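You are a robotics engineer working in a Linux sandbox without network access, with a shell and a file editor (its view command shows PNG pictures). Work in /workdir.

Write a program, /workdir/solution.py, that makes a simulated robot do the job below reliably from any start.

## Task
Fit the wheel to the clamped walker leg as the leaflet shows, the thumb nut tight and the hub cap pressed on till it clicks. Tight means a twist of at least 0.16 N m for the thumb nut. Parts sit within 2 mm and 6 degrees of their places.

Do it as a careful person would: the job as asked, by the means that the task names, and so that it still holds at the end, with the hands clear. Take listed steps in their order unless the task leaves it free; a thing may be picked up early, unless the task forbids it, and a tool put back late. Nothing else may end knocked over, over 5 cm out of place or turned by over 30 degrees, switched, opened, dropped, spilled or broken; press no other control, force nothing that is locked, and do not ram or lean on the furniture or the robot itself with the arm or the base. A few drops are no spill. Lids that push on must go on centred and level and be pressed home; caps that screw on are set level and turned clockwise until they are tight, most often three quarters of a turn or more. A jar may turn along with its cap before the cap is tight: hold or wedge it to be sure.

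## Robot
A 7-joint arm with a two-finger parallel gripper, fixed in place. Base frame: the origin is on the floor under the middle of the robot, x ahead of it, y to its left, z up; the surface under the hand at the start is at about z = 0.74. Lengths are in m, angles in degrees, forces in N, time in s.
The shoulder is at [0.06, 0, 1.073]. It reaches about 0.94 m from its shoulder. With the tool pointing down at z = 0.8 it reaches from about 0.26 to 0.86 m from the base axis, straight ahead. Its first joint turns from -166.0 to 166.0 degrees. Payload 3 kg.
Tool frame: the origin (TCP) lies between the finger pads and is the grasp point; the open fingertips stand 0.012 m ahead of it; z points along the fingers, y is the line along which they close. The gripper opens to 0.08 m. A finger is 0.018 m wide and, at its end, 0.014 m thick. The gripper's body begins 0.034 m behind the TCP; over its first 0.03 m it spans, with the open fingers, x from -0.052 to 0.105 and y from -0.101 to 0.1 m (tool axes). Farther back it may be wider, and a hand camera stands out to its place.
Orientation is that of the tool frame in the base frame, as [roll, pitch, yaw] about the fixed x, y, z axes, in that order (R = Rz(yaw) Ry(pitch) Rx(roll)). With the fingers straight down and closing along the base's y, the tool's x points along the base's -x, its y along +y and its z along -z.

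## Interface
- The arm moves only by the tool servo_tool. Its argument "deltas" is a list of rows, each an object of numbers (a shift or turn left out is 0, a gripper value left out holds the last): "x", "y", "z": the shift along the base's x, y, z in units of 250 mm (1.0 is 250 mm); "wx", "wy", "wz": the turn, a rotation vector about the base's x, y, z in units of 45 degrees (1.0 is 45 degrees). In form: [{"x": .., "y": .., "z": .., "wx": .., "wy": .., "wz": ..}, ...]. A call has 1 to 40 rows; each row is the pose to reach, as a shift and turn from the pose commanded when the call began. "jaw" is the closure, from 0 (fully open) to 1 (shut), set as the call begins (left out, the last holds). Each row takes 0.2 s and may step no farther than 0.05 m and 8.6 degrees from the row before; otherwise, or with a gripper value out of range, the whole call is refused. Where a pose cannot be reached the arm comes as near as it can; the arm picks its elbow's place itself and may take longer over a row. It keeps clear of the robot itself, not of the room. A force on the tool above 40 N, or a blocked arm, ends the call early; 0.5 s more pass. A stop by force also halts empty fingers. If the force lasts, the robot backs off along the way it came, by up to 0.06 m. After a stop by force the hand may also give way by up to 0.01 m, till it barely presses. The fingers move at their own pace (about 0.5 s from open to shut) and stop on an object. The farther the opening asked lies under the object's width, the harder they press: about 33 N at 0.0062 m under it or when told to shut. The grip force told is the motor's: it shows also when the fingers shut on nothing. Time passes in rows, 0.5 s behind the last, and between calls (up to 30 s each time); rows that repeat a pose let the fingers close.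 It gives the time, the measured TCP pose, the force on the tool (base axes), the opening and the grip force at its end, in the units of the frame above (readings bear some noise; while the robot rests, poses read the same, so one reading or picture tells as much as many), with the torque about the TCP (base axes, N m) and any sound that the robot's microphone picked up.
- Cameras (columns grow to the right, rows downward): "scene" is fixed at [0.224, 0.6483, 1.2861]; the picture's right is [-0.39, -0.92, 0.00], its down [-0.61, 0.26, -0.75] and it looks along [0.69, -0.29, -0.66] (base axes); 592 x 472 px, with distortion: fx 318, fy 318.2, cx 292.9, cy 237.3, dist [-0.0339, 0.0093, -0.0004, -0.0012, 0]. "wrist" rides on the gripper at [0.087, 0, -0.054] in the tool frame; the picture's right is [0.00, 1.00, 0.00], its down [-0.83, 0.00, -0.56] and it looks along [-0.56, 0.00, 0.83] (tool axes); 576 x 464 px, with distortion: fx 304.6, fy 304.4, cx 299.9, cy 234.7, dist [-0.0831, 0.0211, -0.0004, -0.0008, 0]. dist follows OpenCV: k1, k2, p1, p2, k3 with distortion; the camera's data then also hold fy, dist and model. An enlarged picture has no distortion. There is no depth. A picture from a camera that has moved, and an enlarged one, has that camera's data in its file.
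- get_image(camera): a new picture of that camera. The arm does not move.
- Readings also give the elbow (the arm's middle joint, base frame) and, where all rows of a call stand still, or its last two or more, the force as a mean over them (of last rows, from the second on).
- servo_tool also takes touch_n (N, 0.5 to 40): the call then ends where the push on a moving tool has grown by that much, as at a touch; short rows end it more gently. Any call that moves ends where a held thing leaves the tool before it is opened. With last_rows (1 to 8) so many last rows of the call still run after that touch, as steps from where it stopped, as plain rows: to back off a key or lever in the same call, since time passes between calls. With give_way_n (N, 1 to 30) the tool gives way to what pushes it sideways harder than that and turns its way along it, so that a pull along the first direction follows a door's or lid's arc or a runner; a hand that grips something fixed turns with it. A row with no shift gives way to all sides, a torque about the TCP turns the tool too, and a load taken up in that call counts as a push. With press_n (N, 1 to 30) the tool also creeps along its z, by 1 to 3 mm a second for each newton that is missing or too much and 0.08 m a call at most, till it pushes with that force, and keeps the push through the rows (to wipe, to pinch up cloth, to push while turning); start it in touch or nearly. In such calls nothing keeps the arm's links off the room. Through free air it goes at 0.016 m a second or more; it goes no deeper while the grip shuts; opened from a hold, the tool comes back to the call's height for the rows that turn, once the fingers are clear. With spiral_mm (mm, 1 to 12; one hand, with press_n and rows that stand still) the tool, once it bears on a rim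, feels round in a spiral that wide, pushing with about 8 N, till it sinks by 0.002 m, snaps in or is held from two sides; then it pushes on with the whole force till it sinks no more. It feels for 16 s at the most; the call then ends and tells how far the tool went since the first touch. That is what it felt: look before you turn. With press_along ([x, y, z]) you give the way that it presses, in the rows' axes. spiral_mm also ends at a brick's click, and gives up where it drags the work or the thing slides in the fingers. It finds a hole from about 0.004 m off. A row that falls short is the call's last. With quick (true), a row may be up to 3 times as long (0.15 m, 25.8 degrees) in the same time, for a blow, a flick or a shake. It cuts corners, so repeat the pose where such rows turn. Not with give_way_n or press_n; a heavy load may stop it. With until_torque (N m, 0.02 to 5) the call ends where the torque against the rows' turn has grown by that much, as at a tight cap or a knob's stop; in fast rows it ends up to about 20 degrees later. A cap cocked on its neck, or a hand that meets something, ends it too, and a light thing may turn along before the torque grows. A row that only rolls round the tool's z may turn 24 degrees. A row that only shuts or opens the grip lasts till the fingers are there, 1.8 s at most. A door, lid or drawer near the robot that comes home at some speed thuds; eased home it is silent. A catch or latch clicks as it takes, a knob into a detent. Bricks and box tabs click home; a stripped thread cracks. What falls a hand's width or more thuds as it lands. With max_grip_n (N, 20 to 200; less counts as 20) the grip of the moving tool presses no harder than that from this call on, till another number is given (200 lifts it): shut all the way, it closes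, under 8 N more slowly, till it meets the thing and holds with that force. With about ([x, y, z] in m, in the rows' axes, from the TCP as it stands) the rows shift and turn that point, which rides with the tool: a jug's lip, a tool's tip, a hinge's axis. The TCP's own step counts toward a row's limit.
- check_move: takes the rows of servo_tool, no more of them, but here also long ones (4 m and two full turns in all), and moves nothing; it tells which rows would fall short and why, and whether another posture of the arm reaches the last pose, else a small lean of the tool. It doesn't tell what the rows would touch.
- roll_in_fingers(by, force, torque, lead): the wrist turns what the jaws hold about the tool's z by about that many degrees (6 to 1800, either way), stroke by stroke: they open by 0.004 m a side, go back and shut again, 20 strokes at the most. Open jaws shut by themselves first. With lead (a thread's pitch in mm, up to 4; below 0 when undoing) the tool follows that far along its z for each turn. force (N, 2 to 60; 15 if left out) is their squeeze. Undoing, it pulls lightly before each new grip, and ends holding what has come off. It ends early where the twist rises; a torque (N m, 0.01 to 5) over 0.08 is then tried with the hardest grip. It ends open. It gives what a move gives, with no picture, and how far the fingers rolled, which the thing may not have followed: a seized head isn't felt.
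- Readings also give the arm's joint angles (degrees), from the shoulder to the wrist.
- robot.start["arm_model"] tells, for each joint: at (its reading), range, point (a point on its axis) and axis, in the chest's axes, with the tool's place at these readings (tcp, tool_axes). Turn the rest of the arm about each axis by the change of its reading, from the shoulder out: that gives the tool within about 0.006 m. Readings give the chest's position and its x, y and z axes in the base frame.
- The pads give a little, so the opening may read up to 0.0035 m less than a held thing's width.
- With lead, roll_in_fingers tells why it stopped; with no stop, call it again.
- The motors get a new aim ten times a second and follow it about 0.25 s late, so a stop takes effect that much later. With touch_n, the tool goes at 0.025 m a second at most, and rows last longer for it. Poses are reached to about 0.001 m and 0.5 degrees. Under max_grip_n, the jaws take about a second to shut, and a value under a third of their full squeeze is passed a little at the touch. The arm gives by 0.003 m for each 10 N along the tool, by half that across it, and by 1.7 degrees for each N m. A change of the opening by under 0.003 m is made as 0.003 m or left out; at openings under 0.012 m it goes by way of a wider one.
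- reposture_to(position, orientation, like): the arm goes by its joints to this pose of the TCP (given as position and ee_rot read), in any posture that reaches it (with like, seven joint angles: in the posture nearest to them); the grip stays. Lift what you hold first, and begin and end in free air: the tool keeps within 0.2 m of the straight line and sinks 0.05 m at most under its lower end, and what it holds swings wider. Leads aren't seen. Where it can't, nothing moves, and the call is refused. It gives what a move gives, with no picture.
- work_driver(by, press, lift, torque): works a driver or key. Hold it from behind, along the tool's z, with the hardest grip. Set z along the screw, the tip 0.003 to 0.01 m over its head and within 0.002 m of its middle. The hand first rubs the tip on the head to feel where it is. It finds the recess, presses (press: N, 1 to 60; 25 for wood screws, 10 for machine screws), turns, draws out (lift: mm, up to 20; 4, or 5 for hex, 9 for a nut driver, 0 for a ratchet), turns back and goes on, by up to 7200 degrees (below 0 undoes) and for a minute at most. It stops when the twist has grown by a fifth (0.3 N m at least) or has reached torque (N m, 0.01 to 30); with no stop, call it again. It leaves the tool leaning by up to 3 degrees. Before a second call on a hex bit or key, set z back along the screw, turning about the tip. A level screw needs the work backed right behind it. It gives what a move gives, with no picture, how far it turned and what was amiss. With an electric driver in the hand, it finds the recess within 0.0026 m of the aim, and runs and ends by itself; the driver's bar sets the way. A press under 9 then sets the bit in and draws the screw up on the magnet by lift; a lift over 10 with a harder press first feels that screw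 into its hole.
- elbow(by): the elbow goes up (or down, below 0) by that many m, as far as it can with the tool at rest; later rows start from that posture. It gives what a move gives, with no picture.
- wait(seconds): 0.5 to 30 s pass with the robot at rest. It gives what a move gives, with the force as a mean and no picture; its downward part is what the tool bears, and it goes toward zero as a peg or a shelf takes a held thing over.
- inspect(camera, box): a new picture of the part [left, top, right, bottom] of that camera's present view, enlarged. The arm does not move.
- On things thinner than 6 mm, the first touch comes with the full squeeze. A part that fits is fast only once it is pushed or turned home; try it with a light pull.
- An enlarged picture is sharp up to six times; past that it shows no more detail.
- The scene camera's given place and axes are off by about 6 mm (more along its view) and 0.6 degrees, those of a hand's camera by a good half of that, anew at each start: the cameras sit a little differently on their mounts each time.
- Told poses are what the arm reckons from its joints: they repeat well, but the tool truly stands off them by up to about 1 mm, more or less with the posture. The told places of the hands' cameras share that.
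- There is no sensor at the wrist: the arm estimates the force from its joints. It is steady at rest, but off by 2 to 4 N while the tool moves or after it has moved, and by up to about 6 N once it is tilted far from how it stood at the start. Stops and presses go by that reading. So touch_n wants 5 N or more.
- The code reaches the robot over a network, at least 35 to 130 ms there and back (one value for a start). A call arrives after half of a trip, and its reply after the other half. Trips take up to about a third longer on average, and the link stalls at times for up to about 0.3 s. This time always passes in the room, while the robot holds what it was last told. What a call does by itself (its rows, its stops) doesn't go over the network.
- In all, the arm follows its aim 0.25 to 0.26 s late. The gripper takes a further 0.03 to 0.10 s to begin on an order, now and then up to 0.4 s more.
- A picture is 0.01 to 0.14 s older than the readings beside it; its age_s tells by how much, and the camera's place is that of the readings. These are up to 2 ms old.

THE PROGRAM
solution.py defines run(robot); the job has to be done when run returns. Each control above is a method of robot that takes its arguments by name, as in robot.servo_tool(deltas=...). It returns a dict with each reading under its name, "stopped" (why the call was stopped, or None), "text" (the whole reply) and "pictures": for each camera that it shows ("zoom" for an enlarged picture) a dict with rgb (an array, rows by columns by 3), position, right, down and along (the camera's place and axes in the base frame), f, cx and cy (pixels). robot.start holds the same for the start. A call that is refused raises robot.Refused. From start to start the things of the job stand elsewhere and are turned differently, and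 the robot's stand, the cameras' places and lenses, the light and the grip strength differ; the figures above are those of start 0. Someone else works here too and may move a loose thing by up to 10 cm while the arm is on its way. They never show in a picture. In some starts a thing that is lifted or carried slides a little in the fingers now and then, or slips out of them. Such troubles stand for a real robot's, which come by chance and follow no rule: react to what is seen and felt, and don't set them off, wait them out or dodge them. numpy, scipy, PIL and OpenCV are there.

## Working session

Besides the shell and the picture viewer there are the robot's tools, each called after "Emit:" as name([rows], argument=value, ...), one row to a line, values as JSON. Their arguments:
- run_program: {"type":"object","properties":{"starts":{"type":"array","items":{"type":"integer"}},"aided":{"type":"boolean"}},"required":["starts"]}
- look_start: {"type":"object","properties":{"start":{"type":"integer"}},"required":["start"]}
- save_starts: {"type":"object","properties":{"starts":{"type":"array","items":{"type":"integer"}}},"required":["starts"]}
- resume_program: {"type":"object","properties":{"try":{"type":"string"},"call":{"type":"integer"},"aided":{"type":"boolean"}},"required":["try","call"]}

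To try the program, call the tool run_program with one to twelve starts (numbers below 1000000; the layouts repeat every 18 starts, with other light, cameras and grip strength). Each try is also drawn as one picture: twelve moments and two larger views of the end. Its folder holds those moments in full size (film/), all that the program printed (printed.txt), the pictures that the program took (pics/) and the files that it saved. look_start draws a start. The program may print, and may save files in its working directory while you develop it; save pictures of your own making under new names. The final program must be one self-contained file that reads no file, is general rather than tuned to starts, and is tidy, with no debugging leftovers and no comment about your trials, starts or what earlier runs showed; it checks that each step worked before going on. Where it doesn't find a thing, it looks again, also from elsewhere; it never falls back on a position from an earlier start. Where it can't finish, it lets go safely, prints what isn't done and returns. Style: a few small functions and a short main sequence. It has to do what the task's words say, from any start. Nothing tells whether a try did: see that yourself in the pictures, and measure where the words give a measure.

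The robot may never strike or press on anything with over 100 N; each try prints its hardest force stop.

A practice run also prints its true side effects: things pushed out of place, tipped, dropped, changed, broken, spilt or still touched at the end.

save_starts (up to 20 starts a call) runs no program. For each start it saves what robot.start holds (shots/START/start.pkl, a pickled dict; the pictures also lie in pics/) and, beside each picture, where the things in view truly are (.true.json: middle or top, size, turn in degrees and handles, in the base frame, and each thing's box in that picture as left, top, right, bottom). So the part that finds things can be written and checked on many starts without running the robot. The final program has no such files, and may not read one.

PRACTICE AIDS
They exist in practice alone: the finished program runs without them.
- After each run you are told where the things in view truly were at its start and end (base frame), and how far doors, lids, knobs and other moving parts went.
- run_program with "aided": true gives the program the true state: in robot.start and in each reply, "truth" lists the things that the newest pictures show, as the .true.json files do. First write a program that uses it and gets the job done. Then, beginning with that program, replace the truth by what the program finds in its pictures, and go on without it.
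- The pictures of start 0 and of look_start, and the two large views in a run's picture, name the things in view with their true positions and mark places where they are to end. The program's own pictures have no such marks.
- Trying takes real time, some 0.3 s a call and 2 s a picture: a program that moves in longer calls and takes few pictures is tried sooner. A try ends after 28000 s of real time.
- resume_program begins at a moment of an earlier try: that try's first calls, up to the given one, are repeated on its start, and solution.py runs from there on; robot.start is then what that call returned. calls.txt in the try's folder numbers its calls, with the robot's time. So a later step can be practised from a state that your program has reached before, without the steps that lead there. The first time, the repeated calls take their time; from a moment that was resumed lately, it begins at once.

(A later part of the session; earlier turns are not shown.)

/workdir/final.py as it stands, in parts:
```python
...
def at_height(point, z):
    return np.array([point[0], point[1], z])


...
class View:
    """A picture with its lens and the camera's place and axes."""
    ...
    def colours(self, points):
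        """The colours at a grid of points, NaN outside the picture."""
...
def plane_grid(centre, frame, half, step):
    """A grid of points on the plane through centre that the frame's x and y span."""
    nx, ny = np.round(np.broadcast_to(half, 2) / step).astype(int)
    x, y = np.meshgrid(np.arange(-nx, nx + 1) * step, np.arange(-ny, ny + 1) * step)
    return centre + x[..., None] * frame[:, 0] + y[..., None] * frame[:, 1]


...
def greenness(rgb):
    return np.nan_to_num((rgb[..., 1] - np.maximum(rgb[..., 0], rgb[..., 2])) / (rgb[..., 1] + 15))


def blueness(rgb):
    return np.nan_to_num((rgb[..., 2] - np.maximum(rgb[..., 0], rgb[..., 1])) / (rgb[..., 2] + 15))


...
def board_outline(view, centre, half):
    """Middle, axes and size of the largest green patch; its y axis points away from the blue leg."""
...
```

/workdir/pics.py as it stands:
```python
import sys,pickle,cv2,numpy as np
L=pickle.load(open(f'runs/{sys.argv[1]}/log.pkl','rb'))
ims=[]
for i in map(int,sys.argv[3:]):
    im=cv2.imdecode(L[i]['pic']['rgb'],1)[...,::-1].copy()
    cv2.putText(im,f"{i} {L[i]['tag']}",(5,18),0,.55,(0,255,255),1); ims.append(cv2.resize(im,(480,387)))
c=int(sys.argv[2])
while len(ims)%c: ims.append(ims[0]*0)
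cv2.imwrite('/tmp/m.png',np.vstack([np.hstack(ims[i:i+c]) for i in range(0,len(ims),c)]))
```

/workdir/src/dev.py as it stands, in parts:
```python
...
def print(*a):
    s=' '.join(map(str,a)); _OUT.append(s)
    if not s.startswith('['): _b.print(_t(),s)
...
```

Emit:
run_program(starts=[1,2,4,6,7,8,9,10,11,12,14,15])

```text
start 1: the program ran to its end; ended at 522 s after 265 calls; force stops 0; side effects: none; picture: runs/016_start1/film.png
truly, at the start (base frame, m): spacer sleeve middle [0.332, 0.473, 0.756], turned -135.0 degrees; wheel bearing middle [0.355, 0.27, 0.759], turned -90.0 degrees; walker wheel middle [0.394, 0.659, 0.766], turned 139.0 degrees; wheel bearing middle [0.43, 0.27, 0.759], turned -90.0 degrees; brass washer middle [0.355, 0.345, 0.758], turned -90.0 degrees; thumb nut middle [0.4, 0.452, 0.755], turned 137.0 degrees; hub cap middle [0.425, 0.37, 0.757], turned -90.0 degrees
truly, at the end (base frame, m): walker wheel middle [0.516, 0.49, 0.834], turned 139.0 degrees; hub cap middle [0.515, 0.49, 0.868], turned -90.0 degrees; clamped walker leg middle [0.515, 0.383, 0.806], turned -90.0 degrees; wheel kit board middle [0.43, 0.47, 0.75], turned -90.0 degrees; walker wheel leaflet middle [0.814, 0.376, 0.873], turned -80.0 degrees
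[ 519.9] The wheel is fitted, the thumb nut is tight and the hub cap has clicked on.
[ 521.9] pictures 53 cpu 55.9 wall 602

start 2: the program ran to its end; ended at 547 s after 288 calls; force stops 0; side effects: none; picture: runs/016_start2/film.png
truly, at the start (base frame, m): spacer sleeve middle [0.44, 0.47, 0.756], turned -131.0 degrees; wheel bearing middle [0.405, 0.22, 0.759], turned -90.0 degrees; walker wheel middle [0.411, 0.609, 0.766], turned -162.0 degrees; wheel bearing middle [0.48, 0.22, 0.759], turned -90.0 degrees; brass washer middle [0.405, 0.295, 0.758], turned -90.0 degrees; thumb nut middle [0.379, 0.369, 0.755], turned 142.0 degrees; hub cap middle [0.441, 0.392, 0.757], turned -162.0 degrees
truly, at the end (base frame, m): walker wheel middle [0.565, 0.441, 0.834], turned -162.0 degrees; hub cap middle [0.564, 0.441, 0.868], turned -162.0 degrees; clamped walker leg middle [0.565, 0.333, 0.806], turned -90.0 degrees; wheel kit board middle [0.48, 0.42, 0.75], turned -90.0 degrees; walker wheel leaflet middle [0.834, 0.415, 0.873], turned -97.0 degrees
[ 544.6] The wheel is fitted, the thumb nut is tight and the hub cap has clicked on.
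[ 546.6] pictures 43 cpu 56.0 wall 617

start 4: the program ran to its end; ended at 541 s after 288 calls; force stops 0; side effects: none; picture: runs/016_start4/film.png
truly, at the start (base frame, m): spacer sleeve middle [0.439, 0.433, 0.756], turned 121.0 degrees; wheel bearing middle [0.455, 0.27, 0.759], turned -90.0 degrees; walker wheel middle [0.469, 0.597, 0.766], turned -86.0 degrees; wheel bearing middle [0.53, 0.27, 0.759], turned -90.0 degrees; brass washer middle [0.455, 0.345, 0.758], turned -90.0 degrees; thumb nut middle [0.497, 0.396, 0.755], turned -108.0 degrees; hub cap middle [0.542, 0.477, 0.757], turned 2.0 degrees; day cup middle [0.61, 0.003, 0.755], turned -90.0 degrees; day cup middle [0.61, -0.07, 0.755], turned -90.0 degrees; day cup middle [0.61, 0.076, 0.755], turned -90.0 degrees; day cup middle [0.68, -0.047, 0.755], turned -90.0 degrees; day cup middle [0.68, 0.025, 0.755], turned -90.0 degrees; day cup middle [0.68, 0.097, 0.755], turned -90.0 degrees; timer battery middle [0.76, 0.037, 0.769], turned -90.0 degrees; day cup middle [0.753, -0.05, 0.755], turned -90.0 degrees; timer battery middle [0.76, 0.083, 0.769], turned -90.0 degrees
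truly, at the end (base frame, m): walker wheel middle [0.616, 0.49, 0.834], turned -86.0 degrees; hub cap middle [0.615, 0.49, 0.868], turned 2.0 degrees; clamped walker leg middle [0.615, 0.383, 0.806], turned -90.0 degrees; wheel kit board middle [0.53, 0.47, 0.75], turned -90.0 degrees; walker wheel leaflet middle [0.848, 0.477, 0.873], turned -81.0 degrees
[ 538.9] The wheel is fitted, the thumb nut is tight and the hub cap has clicked on.
[ 541.1] pictures 45 cpu 58.2 wall 621

start 6: the program ran to its end; ended at 686 s after 389 calls; force stops 0; side effects: none; picture: runs/016_start6/film.png
truly, at the start (base frame, m): spacer sleeve middle [0.38, 0.449, 0.756], turned -17.0 degrees; wheel bearing middle [0.405, 0.22, 0.759], turned -90.0 degrees; walker wheel middle [0.505, 0.608, 0.766], turned -136.0 degrees; wheel bearing middle [0.48, 0.22, 0.759], turned -90.0 degrees; brass washer middle [0.405, 0.295, 0.758], turned -90.0 degrees; thumb nut middle [0.444, 0.409, 0.755], turned 132.0 degrees; hub cap middle [0.47, 0.476, 0.757], turned 133.0 degrees; wheel kit board middle [0.48, 0.42, 0.75], turned -90.0 degrees; clamped walker leg middle [0.565, 0.332, 0.806], turned -90.0 degrees
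truly, at the end (base frame, m): walker wheel middle [0.566, 0.44, 0.834], turned -136.0 degrees; hub cap middle [0.565, 0.44, 0.868], turned 133.0 degrees; clamped walker leg middle [0.565, 0.333, 0.806], turned -90.0 degrees; wheel kit board middle [0.48, 0.42, 0.75], turned -90.0 degrees; walker wheel leaflet middle [0.811, 0.35, 0.873], turned -74.0 degrees
[ 683.8] The wheel is fitted, the thumb nut is tight and the hub cap has clicked on.
[ 685.7] pictures 45 cpu 56.9 wall 754

start 7: the program ran to its end; ended at 54 s after 43 calls; force stops 0; side effects: none; picture: runs/016_start7/film.png
truly, at the start (base frame, m): spacer sleeve middle [0.489, 0.441, 0.756], turned -110.0 degrees; wheel bearing middle [0.405, 0.22, 0.759], turned -90.0 degrees; walker wheel middle [0.415, 0.565, 0.766], turned -34.0 degrees; wheel bearing middle [0.48, 0.22, 0.759], turned -90.0 degrees; brass washer middle [0.405, 0.295, 0.758], turned -90.0 degrees; thumb nut middle [0.411, 0.342, 0.755], turned -177.0 degrees; hub cap middle [0.487, 0.335, 0.757], turned -56.0 degrees; clamped walker leg middle [0.565, 0.333, 0.806], turned -90.0 degrees; wheel kit board middle [0.48, 0.42, 0.75], turned -90.0 degrees
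truly, at the end (base frame, m): spacer sleeve middle [0.489, 0.441, 0.756], turned -110.0 degrees; wheel bearing middle [0.405, 0.22, 0.759], turned -90.0 degrees; walker wheel middle [0.415, 0.565, 0.766], turned -34.0 degrees; wheel bearing middle [0.48, 0.22, 0.759], turned -90.0 degrees; brass washer middle [0.405, 0.295, 0.758], turned -90.0 degrees; thumb nut middle [0.411, 0.342, 0.755], turned -177.0 degrees; hub cap middle [0.487, 0.335, 0.757], turned -56.0 degrees; wheel kit board middle [0.48, 0.42, 0.75], turned -90.0 degrees; clamped walker leg middle [0.565, 0.333, 0.806], turned -90.0 degrees
[  53.0] Stopped: the kit board is not to be seen. Not done: spacer sleeve, lower bearing, wheel, upper bearing, washer, thumb nut, hub cap
[  53.9] pictures 20 cpu 2.9 wall 39

start 8: the program ran to its end; ended at 561 s after 401 calls; force stops 0; side effects: none; picture: runs/016_start8/film.png
truly, at the start (base frame, m): spacer sleeve middle [0.392, 0.336, 0.756], turned 55.0 degrees; wheel bearing middle [0.405, 0.17, 0.759], turned -90.0 degrees; walker wheel middle [0.372, 0.545, 0.766], turned 62.0 degrees; wheel bearing middle [0.48, 0.17, 0.759], turned -90.0 degrees; brass washer middle [0.405, 0.245, 0.758], turned -90.0 degrees; thumb nut middle [0.454, 0.331, 0.755], turned 130.0 degrees; hub cap middle [0.468, 0.423, 0.757], turned 66.0 degrees; wheel kit board middle [0.48, 0.37, 0.75], turned -90.0 degrees
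truly, at the end (base frame, m): walker wheel middle [0.566, 0.391, 0.834], turned 61.0 degrees; hub cap middle [0.565, 0.39, 0.868], turned 65.0 degrees; clamped walker leg middle [0.565, 0.283, 0.806], turned -90.0 degrees; wheel kit board middle [0.48, 0.37, 0.75], turned -90.0 degrees; walker wheel leaflet middle [0.852, 0.333, 0.873], turned -105.0 degrees
[ 558.6] The wheel is fitted, the thumb nut is tight and the hub cap has clicked on.
[ 560.6] pictures 53 cpu 71.0 wall 638

start 9: the program ran to its end; ended at 514 s after 263 calls; force stops 0; side effects: none; picture: runs/016_start9/film.png
truly, at the start (base frame, m): spacer sleeve middle [0.433, 0.449, 0.756], turned -169.0 degrees; wheel bearing middle [0.555, 0.23, 0.759], turned -45.0 degrees; walker wheel middle [0.385, 0.562, 0.766], turned -67.0 degrees; wheel bearing middle [0.608, 0.283, 0.759], turned -45.0 degrees; brass washer middle [0.502, 0.283, 0.758], turned -45.0 degrees; thumb nut middle [0.426, 0.319, 0.755], turned 61.0 degrees; hub cap middle [0.489, 0.413, 0.757], turned -76.0 degrees; wheel kit board middle [0.467, 0.424, 0.75], turned -45.0 degrees; clamped walker leg middle [0.589, 0.422, 0.806], turned -45.0 degrees
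truly, at the end (base frame, m): walker wheel middle [0.513, 0.499, 0.834], turned -67.0 degrees; hub cap middle [0.512, 0.499, 0.868], turned -77.0 degrees; clamped walker leg middle [0.589, 0.423, 0.806], turned -45.0 degrees; wheel kit board middle [0.467, 0.424, 0.75], turned -45.0 degrees; walker wheel leaflet middle [0.698, 0.681, 0.873], turned -39.0 degrees
[ 511.9] The wheel is fitted, the thumb nut is tight and the hub cap has clicked on.
[ 513.8] pictures 44 cpu 54.4 wall 574

start 10: the program ran to its end; ended at 500 s after 234 calls; force stops 0; side effects: none; picture: runs/016_start10/film.png
truly, at the start (base frame, m): spacer sleeve middle [0.391, 0.424, 0.756], turned 100.0 degrees; wheel bearing middle [0.355, 0.22, 0.759], turned -90.0 degrees; walker wheel middle [0.42, 0.622, 0.766], turned -109.0 degrees; wheel bearing middle [0.43, 0.22, 0.759], turned -90.0 degrees; brass washer middle [0.355, 0.295, 0.758], turned -90.0 degrees; thumb nut middle [0.402, 0.475, 0.755], turned 85.0 degrees; hub cap middle [0.425, 0.32, 0.757], turned -90.0 degrees; wheel kit board middle [0.43, 0.42, 0.75], turned -90.0 degrees; clamped walker leg middle [0.515, 0.332, 0.806], turned -90.0 degrees
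truly, at the end (base frame, m): walker wheel middle [0.515, 0.44, 0.834], turned -109.0 degrees; hub cap middle [0.515, 0.44, 0.868], turned -90.0 degrees; clamped walker leg middle [0.515, 0.332, 0.806], turned -90.0 degrees; wheel kit board middle [0.43, 0.42, 0.75], turned -90.0 degrees; walker wheel leaflet middle [0.75, 0.497, 0.873], turned -92.0 degrees
[ 497.9] The wheel is fitted, the thumb nut is tight and the hub cap has clicked on.
[ 500.0] pictures 42 cpu 54.6 wall 568

start 11: the program ran to its end; ended at 487 s after 238 calls; force stops 0; side effects: none; picture: runs/016_start11/film.png
truly, at the start (base frame, m): spacer sleeve middle [0.58, 0.423, 0.756], turned 142.0 degrees; wheel bearing middle [0.505, 0.22, 0.759], turned -90.0 degrees; walker wheel middle [0.483, 0.528, 0.766], turned 178.0 degrees; wheel bearing middle [0.58, 0.22, 0.759], turned -90.0 degrees; brass washer middle [0.505, 0.295, 0.758], turned -90.0 degrees; thumb nut middle [0.505, 0.427, 0.755], turned 54.0 degrees; hub cap middle [0.575, 0.32, 0.757], turned -90.0 degrees; wheel kit board middle [0.58, 0.42, 0.75], turned -90.0 degrees
truly, at the end (base frame, m): walker wheel middle [0.665, 0.44, 0.834], turned 178.0 degrees; hub cap middle [0.665, 0.44, 0.868], turned -90.0 degrees; clamped walker leg middle [0.665, 0.332, 0.806], turned -90.0 degrees; wheel kit board middle [0.58, 0.42, 0.75], turned -90.0 degrees; walker wheel leaflet middle [0.947, 0.436, 0.873], turned -109.0 degrees
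[ 485.3] The wheel is fitted, the thumb nut is tight and the hub cap has clicked on.
[ 487.2] pictures 42 cpu 54.9 wall 571

start 12: the program ran to its end; ended at 747 s after 421 calls; force stops 0; side effects: none; picture: runs/016_start12/film.png
truly, at the start (base frame, m): spacer sleeve middle [0.53, 0.58, 0.756], turned -91.0 degrees; wheel bearing middle [0.455, 0.32, 0.759], turned -90.0 degrees; walker wheel middle [0.457, 0.693, 0.766], turned 6.0 degrees; wheel bearing middle [0.53, 0.32, 0.759], turned -90.0 degrees; brass washer middle [0.455, 0.395, 0.758], turned -90.0 degrees; thumb nut middle [0.472, 0.456, 0.755], turned 77.0 degrees; hub cap middle [0.527, 0.499, 0.757], turned 73.0 degrees; wheel kit board middle [0.53, 0.52, 0.75], turned -90.0 degrees; clamped walker leg middle [0.615, 0.433, 0.806], turned -90.0 degrees
truly, at the end (base frame, m): walker wheel middle [0.616, 0.54, 0.834], turned -15.0 degrees; hub cap middle [0.615, 0.54, 0.868], turned 14.0 degrees; clamped walker leg middle [0.615, 0.433, 0.806], turned -90.0 degrees; wheel kit board middle [0.53, 0.52, 0.75], turned -90.0 degrees; walker wheel leaflet middle [0.846, 0.632, 0.873], turned -82.0 degrees
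[ 191.8] Another attempt is needed: the wheel is not in the fingers.
[ 366.1] Another attempt is needed: the thumb nut is not in the fingers.
[ 412.7] Another attempt is needed: the thumb nut is not in the fingers.
[ 744.9] The wheel is fitted, the thumb nut is tight and the hub cap has clicked on.
[ 746.9] pictures 79 cpu 89.6 wall 794

start 14: the program ran to its end; ended at 495 s after 249 calls; force stops 0; side effects: none; picture: runs/016_start14/film.png
truly, at the start (base frame, m): spacer sleeve middle [0.545, 0.538, 0.756], turned 95.0 degrees; wheel bearing middle [0.505, 0.27, 0.759], turned -90.0 degrees; walker wheel middle [0.504, 0.66, 0.766], turned 103.0 degrees; wheel bearing middle [0.58, 0.27, 0.759], turned -90.0 degrees; brass washer middle [0.505, 0.345, 0.758], turned -90.0 degrees; thumb nut middle [0.548, 0.434, 0.755], turned -171.0 degrees; hub cap middle [0.575, 0.37, 0.757], turned -90.0 degrees; wheel kit board middle [0.58, 0.47, 0.75], turned -90.0 degrees; clamped walker leg middle [0.665, 0.382, 0.806], turned -90.0 degrees
truly, at the end (base frame, m): walker wheel middle [0.665, 0.49, 0.834], turned 83.0 degrees; hub cap middle [0.665, 0.49, 0.868], turned -90.0 degrees; clamped walker leg middle [0.665, 0.382, 0.806], turned -90.0 degrees; wheel kit board middle [0.58, 0.47, 0.75], turned -90.0 degrees; walker wheel leaflet middle [0.904, 0.547, 0.873], turned -73.0 degrees
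[ 492.8] The wheel is fitted, the thumb nut is tight and the hub cap has clicked on.
[ 494.8] pictures 48 cpu 68.7 wall 567

start 15: the program ran to its end; ended at 708 s after 377 calls; force stops 0; side effects: none; picture: runs/016_start15/film.png
truly, at the start (base frame, m): spacer sleeve middle [0.53, 0.406, 0.756], turned 19.0 degrees; wheel bearing middle [0.555, 0.22, 0.759], turned -90.0 degrees; walker wheel middle [0.525, 0.626, 0.766], turned -163.0 degrees; wheel bearing middle [0.63, 0.22, 0.759], turned -90.0 degrees; brass washer middle [0.555, 0.295, 0.758], turned -90.0 degrees; thumb nut middle [0.621, 0.427, 0.755], turned -167.0 degrees; hub cap middle [0.629, 0.488, 0.757], turned 141.0 degrees; day cup middle [0.71, -0.047, 0.755], turned -90.0 degrees; day cup middle [0.71, -0.12, 0.755], turned -90.0 degrees; day cup middle [0.71, 0.026, 0.755], turned -90.0 degrees; day cup middle [0.78, -0.097, 0.755], turned -90.0 degrees; day cup middle [0.78, -0.025, 0.755], turned -90.0 degrees; day cup middle [0.78, 0.047, 0.755], turned -90.0 degrees
truly, at the end (base frame, m): wheel bearing middle [0.716, 0.441, 0.849], turned -88.0 degrees; walker wheel middle [0.716, 0.441, 0.834], turned 130.0 degrees; hub cap middle [0.715, 0.441, 0.868], turned 141.0 degrees; clamped walker leg middle [0.715, 0.333, 0.806], turned -90.0 degrees; wheel kit board middle [0.63, 0.42, 0.75], turned -90.0 degrees; walker wheel leaflet middle [0.994, 0.439, 0.873], turned -100.0 degrees
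[ 251.8] Another attempt is needed: the wheel is not in the fingers.
[ 408.1] Another attempt is needed: the thumb nut is not in the fingers.
[ 706.2] The wheel is fitted, the thumb nut is tight and the hub cap has clicked on.
[ 708.4] pictures 78 cpu 100.7 wall 718
```

```bash
cd /workdir; python3 pics.py 016_start7 3 0 1 2; for s in 12 15; do echo == $s; grep -v 'plan_grasp\|   seen\|strokes\|twists_while' runs/016_start$s/trace.txt | awk '/wheel/{f=1} f' | grep -v 'survey  \s*->' | sed -n '6,75p' | cut -c1-175 | grep -v 'height_on_axle.*-> -\?0.000'; done
```

```text
== 12
[ 102.0] thread_on  0.8347 -> True [0.6146 0.5407 0.8346] [-0.6  0.4  0.9]
[ 113.4] look_closely  bearing [0.5287 0.3195 0.7629] -> S([0.53   0.3207 0.7623] tilt 0.1 q1.00) 
[ 124.8] measure_hold  bearing H([1.  0.  6.6] ax [-0.1 -0.1] lean 0) -> H([1.1 0.  6.3] ax [-0.1 -0.1] lean 0) 
[ 132.3]    ! stopped in row 7: touch [0.6159 0.5413 0.8755] [-0.9 -0.7  1.2] 0.0206
[ 142.7] thread_on  0.8347 -> True [0.6158 0.5408 0.8348] [ 0.3 -0.9  1.1]
[ 154.0] look_closely  hub cap [0.5257 0.4989 0.7601] -> S([0.5271 0.4997 0.7595] tilt 0.1 q0.94) 
[ 164.7] measure_hold  hub cap H([-0.7  0.   4.7] ax [0.1 0.1] lean 0) -> H([-0.5  0.   4.2] ax [0.1 0.1] lean 0) 
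[ 174.3] set_aside  hub cap H([-0.7  0.   4.7] ax [0.1 0.1] lean 0) -> None [0.4699 0.5287 0.7601]
[ 181.0] look_closely  wheel [0.4569 0.6927 0.7829] -> S([0.4562 0.6934 0.7824] tilt 0.2 q0.61) 
[ 191.8]    ! stopped in row 5: the held thing left the tool [0.4561 0.6939 0.9136] [0.  2.  1.3] 0.0
Another attempt is needed: the wheel is not in the fingers.
[ 194.1]    NOT SEEN wheel height_on_axle:wheel pic 30
[ 197.9]    NOT SEEN wheel height_on_axle:wheel pic 31
[ 197.9] height_on_axle  wheel -> None axle [0.6148 0.5408 0.8637]
[ 206.7]    NOT SEEN hub cap look_closely:hub cap pic 32
[ 206.7] look_closely  hub cap [0.5281 0.3261 0.7601] -> None 
[ 212.8]    NOT SEEN hub cap look_closely:hub cap pic 33
[ 212.8] look_closely  hub cap [0.4543 0.3261 0.7601] -> None 
[ 216.8] survey  0 0 0 -> None wheel [[0.49, 0.67], [0.464, 0.53], [0.465, 0.461]]; hub cap [[0.472, 0.528], [0.448, 0.323], [0.455, 0.327]]; bearing [[0.454, 0.32], [0.663, 0
[ 235.1] look_closely  hub cap [0.4723 0.5283 0.7601] -> S([0.4733 0.5289 0.7596] tilt 0.1 q0.94) 
[ 248.0] measure_hold  hub cap H([-0.  -0.   5.1] ax [-0.4 -0.3] lean 0) -> H([-0.   0.   4.8] ax [-0.4 -0.3] lean 0) 
[ 257.6] set_aside  hub cap H([-0.  -0.   5.1] ax [-0.4 -0.3] lean 0) -> None [0.4699 0.5287 0.7601]
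[ 264.2] look_closely  wheel [0.4899 0.6697 0.7829] -> S([0.4895 0.6705 0.783 ] tilt 0.3 q0.63) 
[ 278.2]    NOT SEEN wheel measure_hold:wheel pic 43
[ 278.2] measure_hold  wheel H([ 0.4 -0.   1.6] ax [-7.8 -0.1] lean 8) -> H([ 0.4 -0.   1.6] ax [-7.8 -0.1] lean 8) 
[ 289.9] thread_on  0.8522 -> True [0.615  0.5404 0.8526] [-0.3 -0.5  2.2]
[ 301.7] look_closely  bearing [0.4537 0.3201 0.7629] -> S([0.455  0.3205 0.7624] tilt 0.1 q1.00) 
[ 313.2] measure_hold  bearing H([ 0.4 -0.   6.2] ax [0.2 0.1] lean 0) -> H([0.5 0.  5.4] ax [ 0.2 -2.5] lean 0) 
[ 318.2] thread_on  0.8645 -> True [0.6153 0.5407 0.8645] [-0.6  0.7  1.3]
[ 328.6] look_closely  washer [0.4543 0.3951 0.7579] -> S([0.4549 0.3955 0.7582] tilt 0.6 q0.67) 
[ 341.5] measure_hold  washer H([-0.1 -0.   7.4] ax [ 0.2 -0.3] lean 0) -> H([-0.5  0.   7.6] ax [ 0.2 -0.3] lean 0) 
[ 346.6] thread_on  0.8645 -> True [0.6145 0.5411 0.8636] [ 0.9 -0.3  1.1]
[ 356.4] look_closely  thumb nut [0.4711 0.4563 0.7619] -> S([0.4716 0.4566 0.7615] tilt 0.1 q0.86) 
[ 366.1]    ! stopped in row 4: the held thing left the tool [0.4713 0.4567 0.8602] [0.9 0.5 0.1] 0.0
Another attempt is needed: the thumb nut is not in the fingers.
[ 369.2]    NOT SEEN thumb nut height_on_axle:thumb nut pic 52
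[ 371.9]    NOT SEEN thumb nut height_on_axle:thumb nut pic 53
[ 371.9] height_on_axle  thumb nut -> None axle [0.6148 0.541  0.8637]
[ 377.7]    NOT SEEN thumb nut look_closely:thumb nut pic 54
[ 377.7] look_closely  thumb nut [0.5269 0.3231 0.7619] -> None 
[ 387.4]    NOT SEEN thumb nut look_closely:thumb nut pic 55
[ 387.4] look_closely  thumb nut [0.6415 0.2793 0.7619] -> None 
[ 393.7] survey  0 0 0 -> None hub cap [[0.469, 0.524], [0.466, 0.509]]; thumb nut [[0.471, 0.455], [0.453, 0.396], [0.527, 0.322]]
[ 403.7] look_closely  thumb nut [0.4711 0.4551 0.7619] -> S([0.4712 0.456  0.7616] tilt 0.1 q0.85) 
[ 412.7]    ! heard: thud | stopped in row 6: the held thing left the tool [0.4708 0.4563 0.9136] [-0.2 -0.4  1.1] 0.0
Another attempt is needed: the thumb nut is not in the fingers.
[ 414.6]    NOT SEEN thumb nut height_on_axle:thumb nut pic 63
[ 417.1]    NOT SEEN thumb nut height_on_axle:thumb nut pic 64
[ 417.1] height_on_axle  thumb nut -> None axle [0.6148 0.541  0.8637]
[ 423.1]    NOT SEEN thumb nut look_closely:thumb nut pic 65
[ 423.1] look_closely  thumb nut [0.4531 0.3963 0.7619] -> None 
[ 429.2]    NOT SEEN thumb nut look_closely:thumb nut pic 66
[ 429.2] look_closely  thumb nut [0.5269 0.3219 0.7619] -> None 
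[ 433.4] survey  0 0 0 -> None hub cap [[0.469, 0.524], [0.466, 0.51]]; thumb nut [[0.47, 0.455], [0.453, 0.397], [0.527, 0.323]]
[ 443.1] look_closely  thumb nut [0.4705 0.4545 0.7619] -> S([0.4707 0.455  0.7615] tilt 0.1 q0.83) 
[ 454.0] measure_hold  thumb nut H([-0.1 -0.   2.2] ax [-0.1  0.1] lean 0) -> H([-0.   0.   2.1] ax [-0.1  0.1] lean 0) 
[ 458.9]    ! stopped in row 7: touch [0.6147 0.5405 0.8781] [-0.9 -0.9  1.6] 0.0255
[ 655.6] turn_nut_home  [0.6148 0.541  0.8717] -> 0.2214 
[ 707.5] turn_nut_home  [0.6148 0.541  0.8719] -> 0.4200 
[ 710.6] height_on_axle  thumb nut -> 0.0013 axle [0.6148 0.541  0.8637]
[ 717.0] look_closely  hub cap [0.4693 0.5235 0.7601] -> S([0.4694 0.5244 0.7596] tilt 0.6 q0.97) 
[ 728.5] measure_hold  hub cap H([-0.1  0.   4.5] ax [ 0.1 -0.1] lean 0) -> H([-0.4  0.   4. ] ax [ 0.1 -0.1] lean 0) 
[ 739.8]    ! heard: snap [0.6152 0.5408 0.8733] [-0.3 -1.4 12.2] 0.0339
The wheel is fitted, the thumb nut is tight and the hub cap has clicked on.
== 15
[ 102.4] thread_on  0.8353 -> True [0.715  0.4408 0.8357] [ 1.6 -1.7  0.5]
[ 113.6] look_closely  bearing [0.6295 0.2202 0.7634] -> S([0.63   0.2206 0.7634] tilt 0.1 q1.00) 
[ 126.2] measure_hold  bearing H([ 0.1 -0.   6.3] ax [0.4 0.2] lean 0) -> H([0.2 0.  6.1] ax [0.4 0.2] lean 0) 
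[ 135.3] thread_on  0.8353 -> True [0.7151 0.4408 0.8351] [ 1.   0.2 -0.3]
[ 146.5] look_closely  hub cap [0.6283 0.489  0.7606] -> S([0.629  0.4888 0.7607] tilt 0.3 q0.96) 
[ 159.6] measure_hold  hub cap H([-0.1  0.   4.7] ax [-0. -0.] lean 0) -> H([-0.3  0.   4.3] ax [-0. -0.] lean 0) 
[ 168.3]    ! stopped in row 14: touch [0.5822 0.5038 0.7643] [ 1.1 -2.1  2.6] 0.0338
[ 170.8] set_aside  hub cap H([-0.1  0.   4.7] ax [-0. -0.] lean 0) -> None [0.5825 0.5036 0.7606]
[ 177.7] look_closely  thumb nut [0.6205 0.4278 0.7624] -> S([0.6204 0.4275 0.7624] tilt 0.3 q0.74) 
[ 189.8] measure_hold  thumb nut H([0.4 0.  1.7] ax [-0.1 -0.3] lean 0) -> H([0.3 0.  1.5] ax [-0.1 -0.3] lean 0) 
[ 200.6] set_aside  thumb nut H([0.4 0.  1.7] ax [-0.1 -0.3] lean 0) -> None [0.5825 0.3636 0.7624]
[ 208.0]    NOT SEEN wheel look_closely:wheel pic 31
[ 208.0] look_closely  wheel [0.5215 0.6216 0.7834] -> None 
[ 216.1]    NOT SEEN wheel look_closely:wheel pic 32
[ 216.1] look_closely  wheel [0.6155 0.4836 0.7834] -> None 
[ 219.6] survey  0 0 0 -> None wheel [[0.524, 0.627], [0.574, 0.368], [0.571, 0.496]]; hub cap [[0.581, 0.502], [0.548, 0.224], [0.554, 0.226]]; bearing [[0.554, 0.22], [0.764
[ 243.0] look_closely  wheel [0.5245 0.6266 0.7834] -> S([0.5241 0.6265 0.7834] tilt 0.3 q0.43) 
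Another attempt is needed: the wheel is not in the fingers.
[ 256.1]    NOT SEEN wheel height_on_axle:wheel pic 40
[ 259.9]    NOT SEEN wheel height_on_axle:wheel pic 41
[ 259.9] height_on_axle  wheel -> None axle [0.7147 0.4407 0.8643]
[ 267.3]    NOT SEEN wheel look_closely:wheel pic 42
[ 267.3] look_closely  wheel [0.5745 0.3676 0.7834] -> None 
[ 274.1]    NOT SEEN wheel look_closely:wheel pic 43
[ 274.1] look_closely  wheel [0.5715 0.4956 0.7834] -> None 
[ 278.1] survey  0 0 0 -> None wheel [[0.51, 0.569], [0.575, 0.368], [0.539, 0.552]]; hub cap [[0.581, 0.503], [0.554, 0.226], [0.548, 0.215]]; bearing [[0.554, 0.22], [0.764,
[ 294.9] look_closely  wheel [0.5105 0.5686 0.7834] -> S([0.5101 0.5687 0.7835] tilt 0.4 q0.47) 
[ 306.5] measure_hold  wheel H([0.  0.  1.1] ax [ 0.  -0.1] lean 0) -> H([-0.1  0.   1. ] ax [ 0.  -0.1] lean 0) 
[ 316.9] thread_on  0.8522 -> True [0.7149 0.4408 0.8527] [ 0.  -0.3 -1. ]
[ 329.0] look_closely  bearing [0.5545 0.2202 0.7634] -> S([0.555  0.2203 0.7634] tilt 0.2 q1.00) 
[ 340.5] measure_hold  bearing H([-0.5  0.   6.7] ax [ 0.  -0.1] lean 0) -> H([-0.5  0.   6.2] ax [ 0.  -0.1] lean 0) 
[ 345.8] thread_on  0.8651 -> True [0.7139 0.4402 0.865 ] [ 2.  -0.8 -0.3]
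[ 350.4] height_on_axle  upper bearing -> 0.0031 axle [0.7155 0.4409 0.8643]
[ 357.9]    ! stopped in row 9: touch [0.7154 0.4409 0.865 ] [ 0.  -1.   0.7] 0.0127
[ 364.1]    ! stopped in row 9: touch [0.7156 0.4411 0.8653] [0.4 0.3 1.2] 0.0127
[ 365.0] push_home  upper bearing 0.0031 -> True 
[ 372.8] look_closely  washer [0.5545 0.2952 0.7584] -> S([0.5549 0.2957 0.7592] tilt 0.6 q0.67) 
[ 385.6] measure_hold  washer H([-0.3  0.   8.1] ax [0.1 0.3] lean 0) -> H([-1.6  0.   8.2] ax [ 0.7 -2.3] lean 0) 
[ 390.8] thread_on  0.8651 -> True [0.7138 0.4408 0.8653] [2.  0.2 0.3]
[ 400.9] look_closely  thumb nut [0.5821 0.3642 0.7624] -> S([0.5825 0.3642 0.7623] tilt 0.3 q0.75) 
Another attempt is needed: the thumb nut is not in the fingers.
[ 408.8]    ! stopped in row 1: the held thing left the tool [0.5819 0.3644 0.7827] [ 0.4 -0.3 -0.2] 0.0
[ 410.9]    NOT SEEN thumb nut height_on_axle:thumb nut pic 61
[ 413.4]    NOT SEEN thumb nut height_on_axle:thumb nut pic 62
[ 413.4] height_on_axle  thumb nut -> None axle [0.7153 0.4407 0.8643]
[ 419.4]    NOT SEEN thumb nut look_closely:thumb nut pic 63
[ 419.4] look_closely  thumb nut [0.6247 0.2268 0.7624] -> None 
[ 427.8]    NOT SEEN thumb nut look_closely:thumb nut pic 64
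[ 427.8] look_closely  thumb nut [0.7375 0.1722 0.7624] -> None 
[ 432.9] survey  0 0 0 -> None hub cap [[0.581, 0.503], [0.577, 0.487]]; thumb nut [[0.582, 0.363], [0.553, 0.297], [0.627, 0.223]]
[ 443.3] look_closely  thumb nut [0.5821 0.363  0.7624] -> S([0.5827 0.3628 0.7627] tilt 0.4 q0.79) 
[ 454.3] measure_hold  thumb nut H([0.1 0.  1.7] ax [0.1 0.1] lean 0) -> H([0.1 0.  1.7] ax [0.1 0.1] lean 0) 
[ 459.2]    ! stopped in row 6: touch [0.715  0.4406 0.8788] [-0.4 -0.3 -0.2] 0.0255
[ 661.1] turn_nut_home  [0.7153 0.4407 0.8729] -> 0.4460 
[ 670.3] look_closely  hub cap [0.5773 0.4872 0.7606] -> S([0.5823 0.5027 0.7605] tilt 0.5 q0.76) 
[ 675.8] look_closely  hub cap [0.5823 0.5027 0.7605] -> S([0.5821 0.5026 0.7608] tilt 0.2 q0.96) 
[ 688.9] measure_hold  hub cap H([0.2 0.  5.4] ax [0. 0.] lean 0) -> H([-0.2  0.   4.8] ax [0. 0.] lean 0) 
[ 701.0]    ! heard: snap [0.7153 0.4407 0.8754] [-2.9 -2.  11.5] 0.0338
The wheel is fitted, the thumb nut is tight and the hub cap has clicked on.
```

View /tmp/m.png

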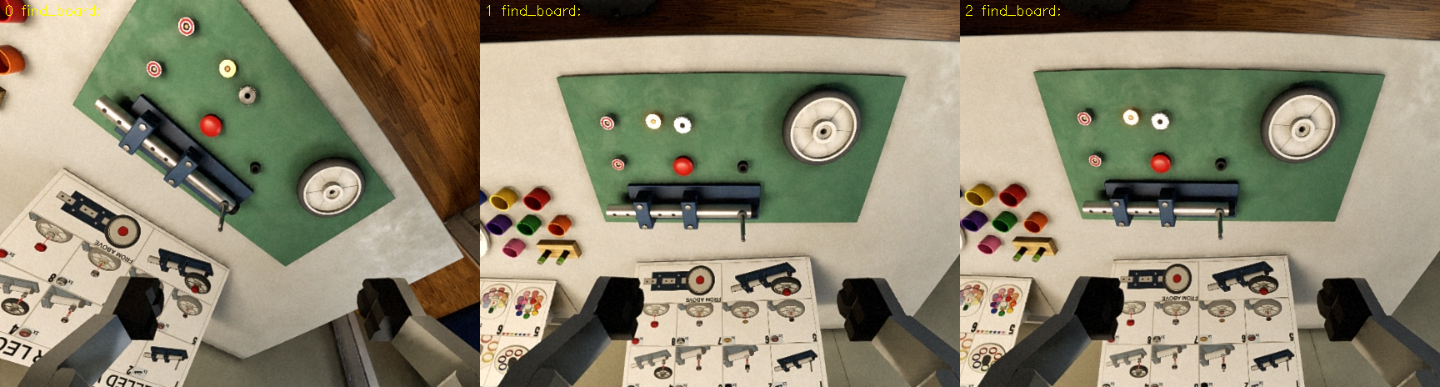

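```bash
cd /workdir && cat > ana.py <<'E'
import pickle,cv2,glob,json,numpy as np,importlib.util,sys
spec=importlib.util.spec_from_file_location('final','/workdir/final.py'); F=importlib.util.module_from_spec(spec); spec.loader.exec_module(F)
np.set_printoptions(precision=3,suppress=True,linewidth=200)
def load(run): return pickle.load(open(f'/workdir/runs/{run}/log.pkl','rb'))
def view(e):
    p=dict(e['pic']); p['rgb']=cv2.imdecode(p['rgb'],1); return F.View(p,e['place'],e['axes'])
def truth(s):
    T={}
    for c in ('scene','wrist'):
        for t in json.load(open(f'/workdir/shots/{s%18}/pics/000_{c}.true.json'))['things']: T[(t['name'],tuple(t['centre']))]=t
    return list(T.values())
E
cat > /tmp/a.py <<'E'
from ana import *
for r in sorted(glob.glob('runs/01[36]_start*')):
    L=load(r[5:]); e=[x for x in L if x['tag'].startswith('find_board')][-1 if 'start7' not in r else 2]
    v=view(e); c=F.at_height(e['p'],0.749)
    o=F.board_outline(v,c,0.5)
    g=F.plane_grid(o[0],o[1],F.BOARD_SIZE/2-0.005,0.0025); col=v.colours(g); b=F.blueness(col); gr=F.greenness(col)
    print(r[5:],o[2],'blue area',[(t,round((b>t).sum()*6.25e-6,4)) for t in (0.05,0.15)],'green',round(float(np.median(gr)),2),'nongreen halves',[round((h<0.5*np.median(gr)).mean(),2) for h in (gr[:len(gr)//3],gr[-len(gr)//3:])])
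E
PYTHONPATH=. python3 /tmp/a.py
echo; grep -h measure_hold runs/016_start*/trace.txt | python3 -c "
import sys,re,numpy as np
for l in sys.stdin:
    m=re.findall(r'H\(\[(.*?)\] ax \[(.*?)\]',l)
    if len(m)==2:
        a,b=[np.array((x+' '+y).split(),float) for x,y in m]
        if abs(a-b).max()>0.9: print(l.strip()[9:150])
"; grep -H 'NOT SEEN.*measure' runs/016_start*/trace.txt; grep -H 'turn_nut_home' runs/016_start*/trace.txt | awk '{printf "%s %s; ", substr($1,10,8), $NF}'; echo; grep -h 'twists_while.*69' runs/016_start*/trace.txt | sed 's/.*grip//' | tr '\n' ' '; echo; for s in 6 8; do echo == $s; grep -v 'plan_grasp\|   seen\|look_closely\|survey\|measure_hold' runs/016_start$s/trace.txt | cut -c1-190 | grep -v 'height_on_axle.*-> -\?0.000'| tail -n +4; done
```

```text
measure_hold  bearing H([0.1 0.  6.4] ax [-0.2 -0.1] lean 0) -> H([ 0.1 -0.   8.1] ax [-0.3 -0.1] lean 0)
measure_hold  washer H([-0.3 -0.   8.1] ax [ 0.1 -0.1] lean 0) -> H([-1.8 -0.   8.9] ax [1.1 1.3] lean 0)
measure_hold  thumb nut H([-0.6  0.   2.3] ax [ 0.1 -0.1] lean 0) -> H([ 0.3 -0.   0.9] ax [ 0.2 -0.1] lean 0)
measure_hold  bearing H([ 0.4 -0.   6.2] ax [0.2 0.1] lean 0) -> H([0.5 0.  5.4] ax [ 0.2 -2.5] lean 0)
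measure_hold  washer H([-0.3  0.   8.1] ax [0.1 0.3] lean 0) -> H([-1.6  0.   8.2] ax [ 0.7 -2.3] lean 0)
measure_hold  spacer sleeve H([-0.   0.   0.7] ax [-0.1  0.1] lean 0) -> H([-1.1  0.   1.7] ax [-0.4  0.2] lean 0)
measure_hold  washer H([0.1 0.  8.1] ax [-0.1  0. ] lean 0) -> H([-0.6  0.   7.9] ax [0.2 3.1] lean 0)
measure_hold  washer H([0.2 0.  8.9] ax [-0.1  0. ] lean 0) -> H([-0.6  0.   9. ] ax [0.4 2.6] lean 0)
measure_hold  washer H([0.1 0.  8. ] ax [-0.1  0. ] lean 0) -> H([0.  0.  8.3] ax [7.6 4.7] lean 0)
runs/016_start12/trace.txt:[ 278.2]    NOT SEEN wheel measure_hold:wheel pic 43
runs/016_start6/trace.txt:[ 290.9]    NOT SEEN thumb nut measure_hold:thumb nut pic 40
start1/t 0.2440; start10/ 0.2769; start11/ 0.2669; start12/ 0.2214; start12/ 0.4200; start14/ 0.2923; start15/ 0.4460; start2/t 0.1749; start2/t 0.2943; start4/t 0.2331; start4/t 0.2514; start6/t 0.2300; start6/t 0.2309; start6/t 0.1766; start6/t 0.2586; start8/t 0.3309; start9/t 0.2837; 
 30.9  31.1  32.5  31.1  31.5  27.0  32.2  27.0  26.7  21.5  20.7  28.9  29.0  29.0  29.0  36.1  34.1 
== 6
[  96.2] thread_on  0.8349 -> True [0.5651 0.4405 0.8351] [ 0.6 -0.7  1. ]
[ 100.7] height_on_axle  spacer sleeve -> -0.0011 axle [0.5657 0.4398 0.8639]
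[ 123.5]    ! stopped in row 6: touch [0.5656 0.4404 0.8762] [ 0.8 -1.1  1.8] 0.0207
[ 128.2]    ! stopped in row 5: touch [0.5665 0.4399 0.8763] [1.3 1.  1.9] 0.0204
[ 137.0] thread_on  0.8349 -> True [0.5648 0.4401 0.8348] [1.6 0.9 1. ]
[ 168.0] set_aside  hub cap H([-0.8  0.   4.9] ax [-0.1 -0.4] lean 0) -> None [0.4314 0.4989 0.7601]
[ 198.4] thread_on  0.8519 -> True [0.5662 0.4397 0.8522] [ 2.3 -0.7  0.8]
[ 228.3] thread_on  0.8647 -> True [0.5658 0.4398 0.864 ] [ 0.2 -0.9  1.8]
[ 232.6] height_on_axle  upper bearing -> 0.0039 axle [0.5653 0.4398 0.8639]
[ 239.6]    ! stopped in row 9: touch [0.5654 0.4398 0.8651] [ 1.4 -2.   1.9] 0.0129
[ 246.6]    ! stopped in row 9: touch [0.5658 0.4397 0.865 ] [0.9 0.3 2.3] 0.0129
[ 247.4] push_home  upper bearing 0.0039 -> True 
[ 271.5] thread_on  0.8647 -> True [0.5647 0.4397 0.8647] [1.2 0.2 1.3]
[ 295.3]    ! stopped in row 7: touch [0.5655 0.4401 0.8775] [ 1.6 -0.7  0. ] 0.0263
[ 345.7]    ! strokes: 6 [0.5647 0.4401 0.8753] [1.8 0.8 0.6] 0.0412
[ 398.3]    ! strokes: 5 [0.5651 0.44   0.8734] [ 1.5 -0.5 -0.5] 0.0412
[ 448.3]    ! strokes: 5 [0.5654 0.4398 0.872 ] [2.8 0.  0.2] 0.0409
[ 461.1]    ! strokes: 2 | stopped: the twist at the wrist rose to the torque asked for [0.5657 0.4395 0.8718] [ 1.9 -0.8  0.1] 0.0409
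[ 472.6] twists_while_turning  21 -> [-0.08, -0.08, -0.13, -0.04, -0.01, 0.07, -0.01] grip 0.0
[ 496.5] twists_while_turning  69 -> [0.1, 0.25, 0.23, 0.32, 0.33, 0.33, 0.33, 0.31, 0.26, 0.06, 0.04, -0.09, -0.08, 0.1, 0.29, 0.31, 0.2, 0.08, 0.07, 0.07, 0.15, 0.02, 0.0] grip 28.9
[ 498.1] turn_nut_home  [0.5655 0.44   0.8718] -> 0.2300 
[ 512.8]    ! strokes: 2 | stopped: the twist at the wrist rose to the torque asked for [0.5652 0.4401 0.872 ] [ 2.5 -0.4  0.6] 0.0409
[ 522.3] twists_while_turning  21 -> [-0.13, -0.04, -0.09, 0.02, 0.01, -0.11, -0.03] grip 0.0
[ 546.2] twists_while_turning  69 -> [0.12, -0.04, -0.02, 0.21, 0.28, 0.18, 0.27, 0.2, 0.06, 0.01, -0.04, -0.04, -0.08, 0.18, 0.25, 0.21, 0.17, 0.09, 0.16, 0.1, 0.02, 0.07, -0.02] grip 29.0
[ 547.4] turn_nut_home  [0.5655 0.44   0.872 ] -> 0.2309 
[ 561.6]    ! strokes: 2 | stopped: the twist at the wrist rose to the torque asked for [0.5668 0.4397 0.8722] [1.6 0.1 0.7] 0.0409
[ 570.9] twists_while_turning  21 -> [-0.08, 0.07, -0.03, -0.04, 0.0, 0.14, -0.05] grip 0.1
[ 595.0] twists_while_turning  69 -> [0.16, 0.04, 0.05, 0.19, 0.34, 0.27, 0.33, 0.2, 0.21, 0.22, 0.11, 0.13, 0.06, 0.17, 0.36, 0.25, 0.1, 0.11, 0.18, 0.08, -0.05, -0.05, -0.02] grip 29.0
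[ 596.2] turn_nut_home  [0.5655 0.44   0.8722] -> 0.1766 
[ 613.0]    ! strokes: 2 | stopped: the twist at the wrist rose to the torque asked for [0.5669 0.4397 0.8725] [ 1.4  0.7 -0.3] 0.0409
[ 624.8] twists_while_turning  21 -> [-0.19, -0.07, -0.08, -0.01, -0.09, -0.05, -0.06] grip 0.1
[ 648.8] twists_while_turning  69 -> [0.05, 0.1, -0.02, 0.17, 0.3, 0.31, 0.31, 0.13, 0.17, 0.12, 0.02, -0.03, -0.02, 0.19, 0.29, 0.21, 0.12, 0.14, 0.13, 0.08, 0.08, 0.04, -0.02] grip 29.0
[ 649.9] turn_nut_home  [0.5655 0.44   0.8725] -> 0.2586 
[ 679.0]    ! heard: snap [0.5658 0.4402 0.8751] [-1.5 -1.8 12.1] 0.0339
The wheel is fitted, the thumb nut is tight and the hub cap has clicked on.
== 8
[  97.6] thread_on  0.8345 -> True [0.5649 0.3903 0.8341] [-2.4 -0.2  1.6]
[ 128.9] thread_on  0.8345 -> True [0.5652 0.3902 0.8345] [-0.8 -0.6  0.5]
[ 156.0]    ! stopped in row 14: touch [0.4226 0.4239 0.764 ] [ 0.1 -0.3  1.4] 0.0339
[ 158.3] set_aside  hub cap H([-0.  -0.   4.6] ax [ 0. -0.] lean 0) -> None [0.4226 0.4234 0.7596]
[ 225.2] thread_on  0.8522 -> True [0.5645 0.3905 0.8525] [-1.1  0.8 -1.7]
[ 263.1] thread_on  0.8643 -> True [0.5644 0.39   0.8649] [3.3 2.1 0.4]
[ 267.7] height_on_axle  upper bearing -> 0.0026 axle [0.565  0.3898 0.8635]
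[ 274.5]    ! stopped in row 8: touch [0.5647 0.3891 0.8649] [-1.6 -0.4  1.8] 0.0125
[ 282.4]    ! stopped in row 8: touch [0.5646 0.3893 0.8649] [-1.4 -0.7  1.1] 0.0125
[ 283.1] push_home  upper bearing 0.0026 -> True 
[ 307.2] thread_on  0.8643 -> True [0.5648 0.39   0.8646] [-1.1 -0.3  0.4]
[ 330.6]    ! stopped in row 7: touch [0.5649 0.3898 0.8775] [-1.3  0.1 -1.6] 0.0257
[ 381.6]    ! strokes: 6 [0.5654 0.3899 0.8753] [-1.1 -0.1  1.1] 0.041
[ 433.3]    ! strokes: 6 [0.5651 0.3899 0.8743] [-0.9  0.2  0. ] 0.041
[ 491.3]    ! strokes: 7 | stopped: the twist at the wrist rose to the torque asked for [0.565  0.3897 0.8717] [-1.7  0.   1. ] 0.041
[ 499.4] twists_while_turning  21 -> [0.14, 0.05, 0.13, -0.05, 0.02, 0.06, 0.05] grip 0.1
[ 522.8] twists_while_turning  69 -> [0.55, 0.39, 0.33, 0.33, 0.32, 0.15, 0.2, 0.27, 0.4, 0.53, 0.43, 0.39, 0.26, 0.34, 0.37, 0.11, 0.24, 0.35, 0.35, 0.56, 0.34, 0.44, 0.38] grip 36.1
[ 524.0] turn_nut_home  [0.565  0.3898 0.8717] -> 0.3309 
[ 526.9] height_on_axle  thumb nut -> 0.0012 axle [0.565  0.3898 0.8635]
[ 553.9]    ! heard: snap [0.5655 0.3899 0.8747] [-1.2 -3.6  9.1] 0.0339
The wheel is fitted, the thumb nut is tight and the hub cap has clicked on.Traceback (most recent call last):
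  File "/tmp/a.py", line 1, in <module>
    from ana import *
  File "/workdir/ana.py", line 1, in <module>
    import pickle,cv2,glob,json,numpy as np,importlib.util,sys
ModuleNotFoundError: No module named 'cv2'
```

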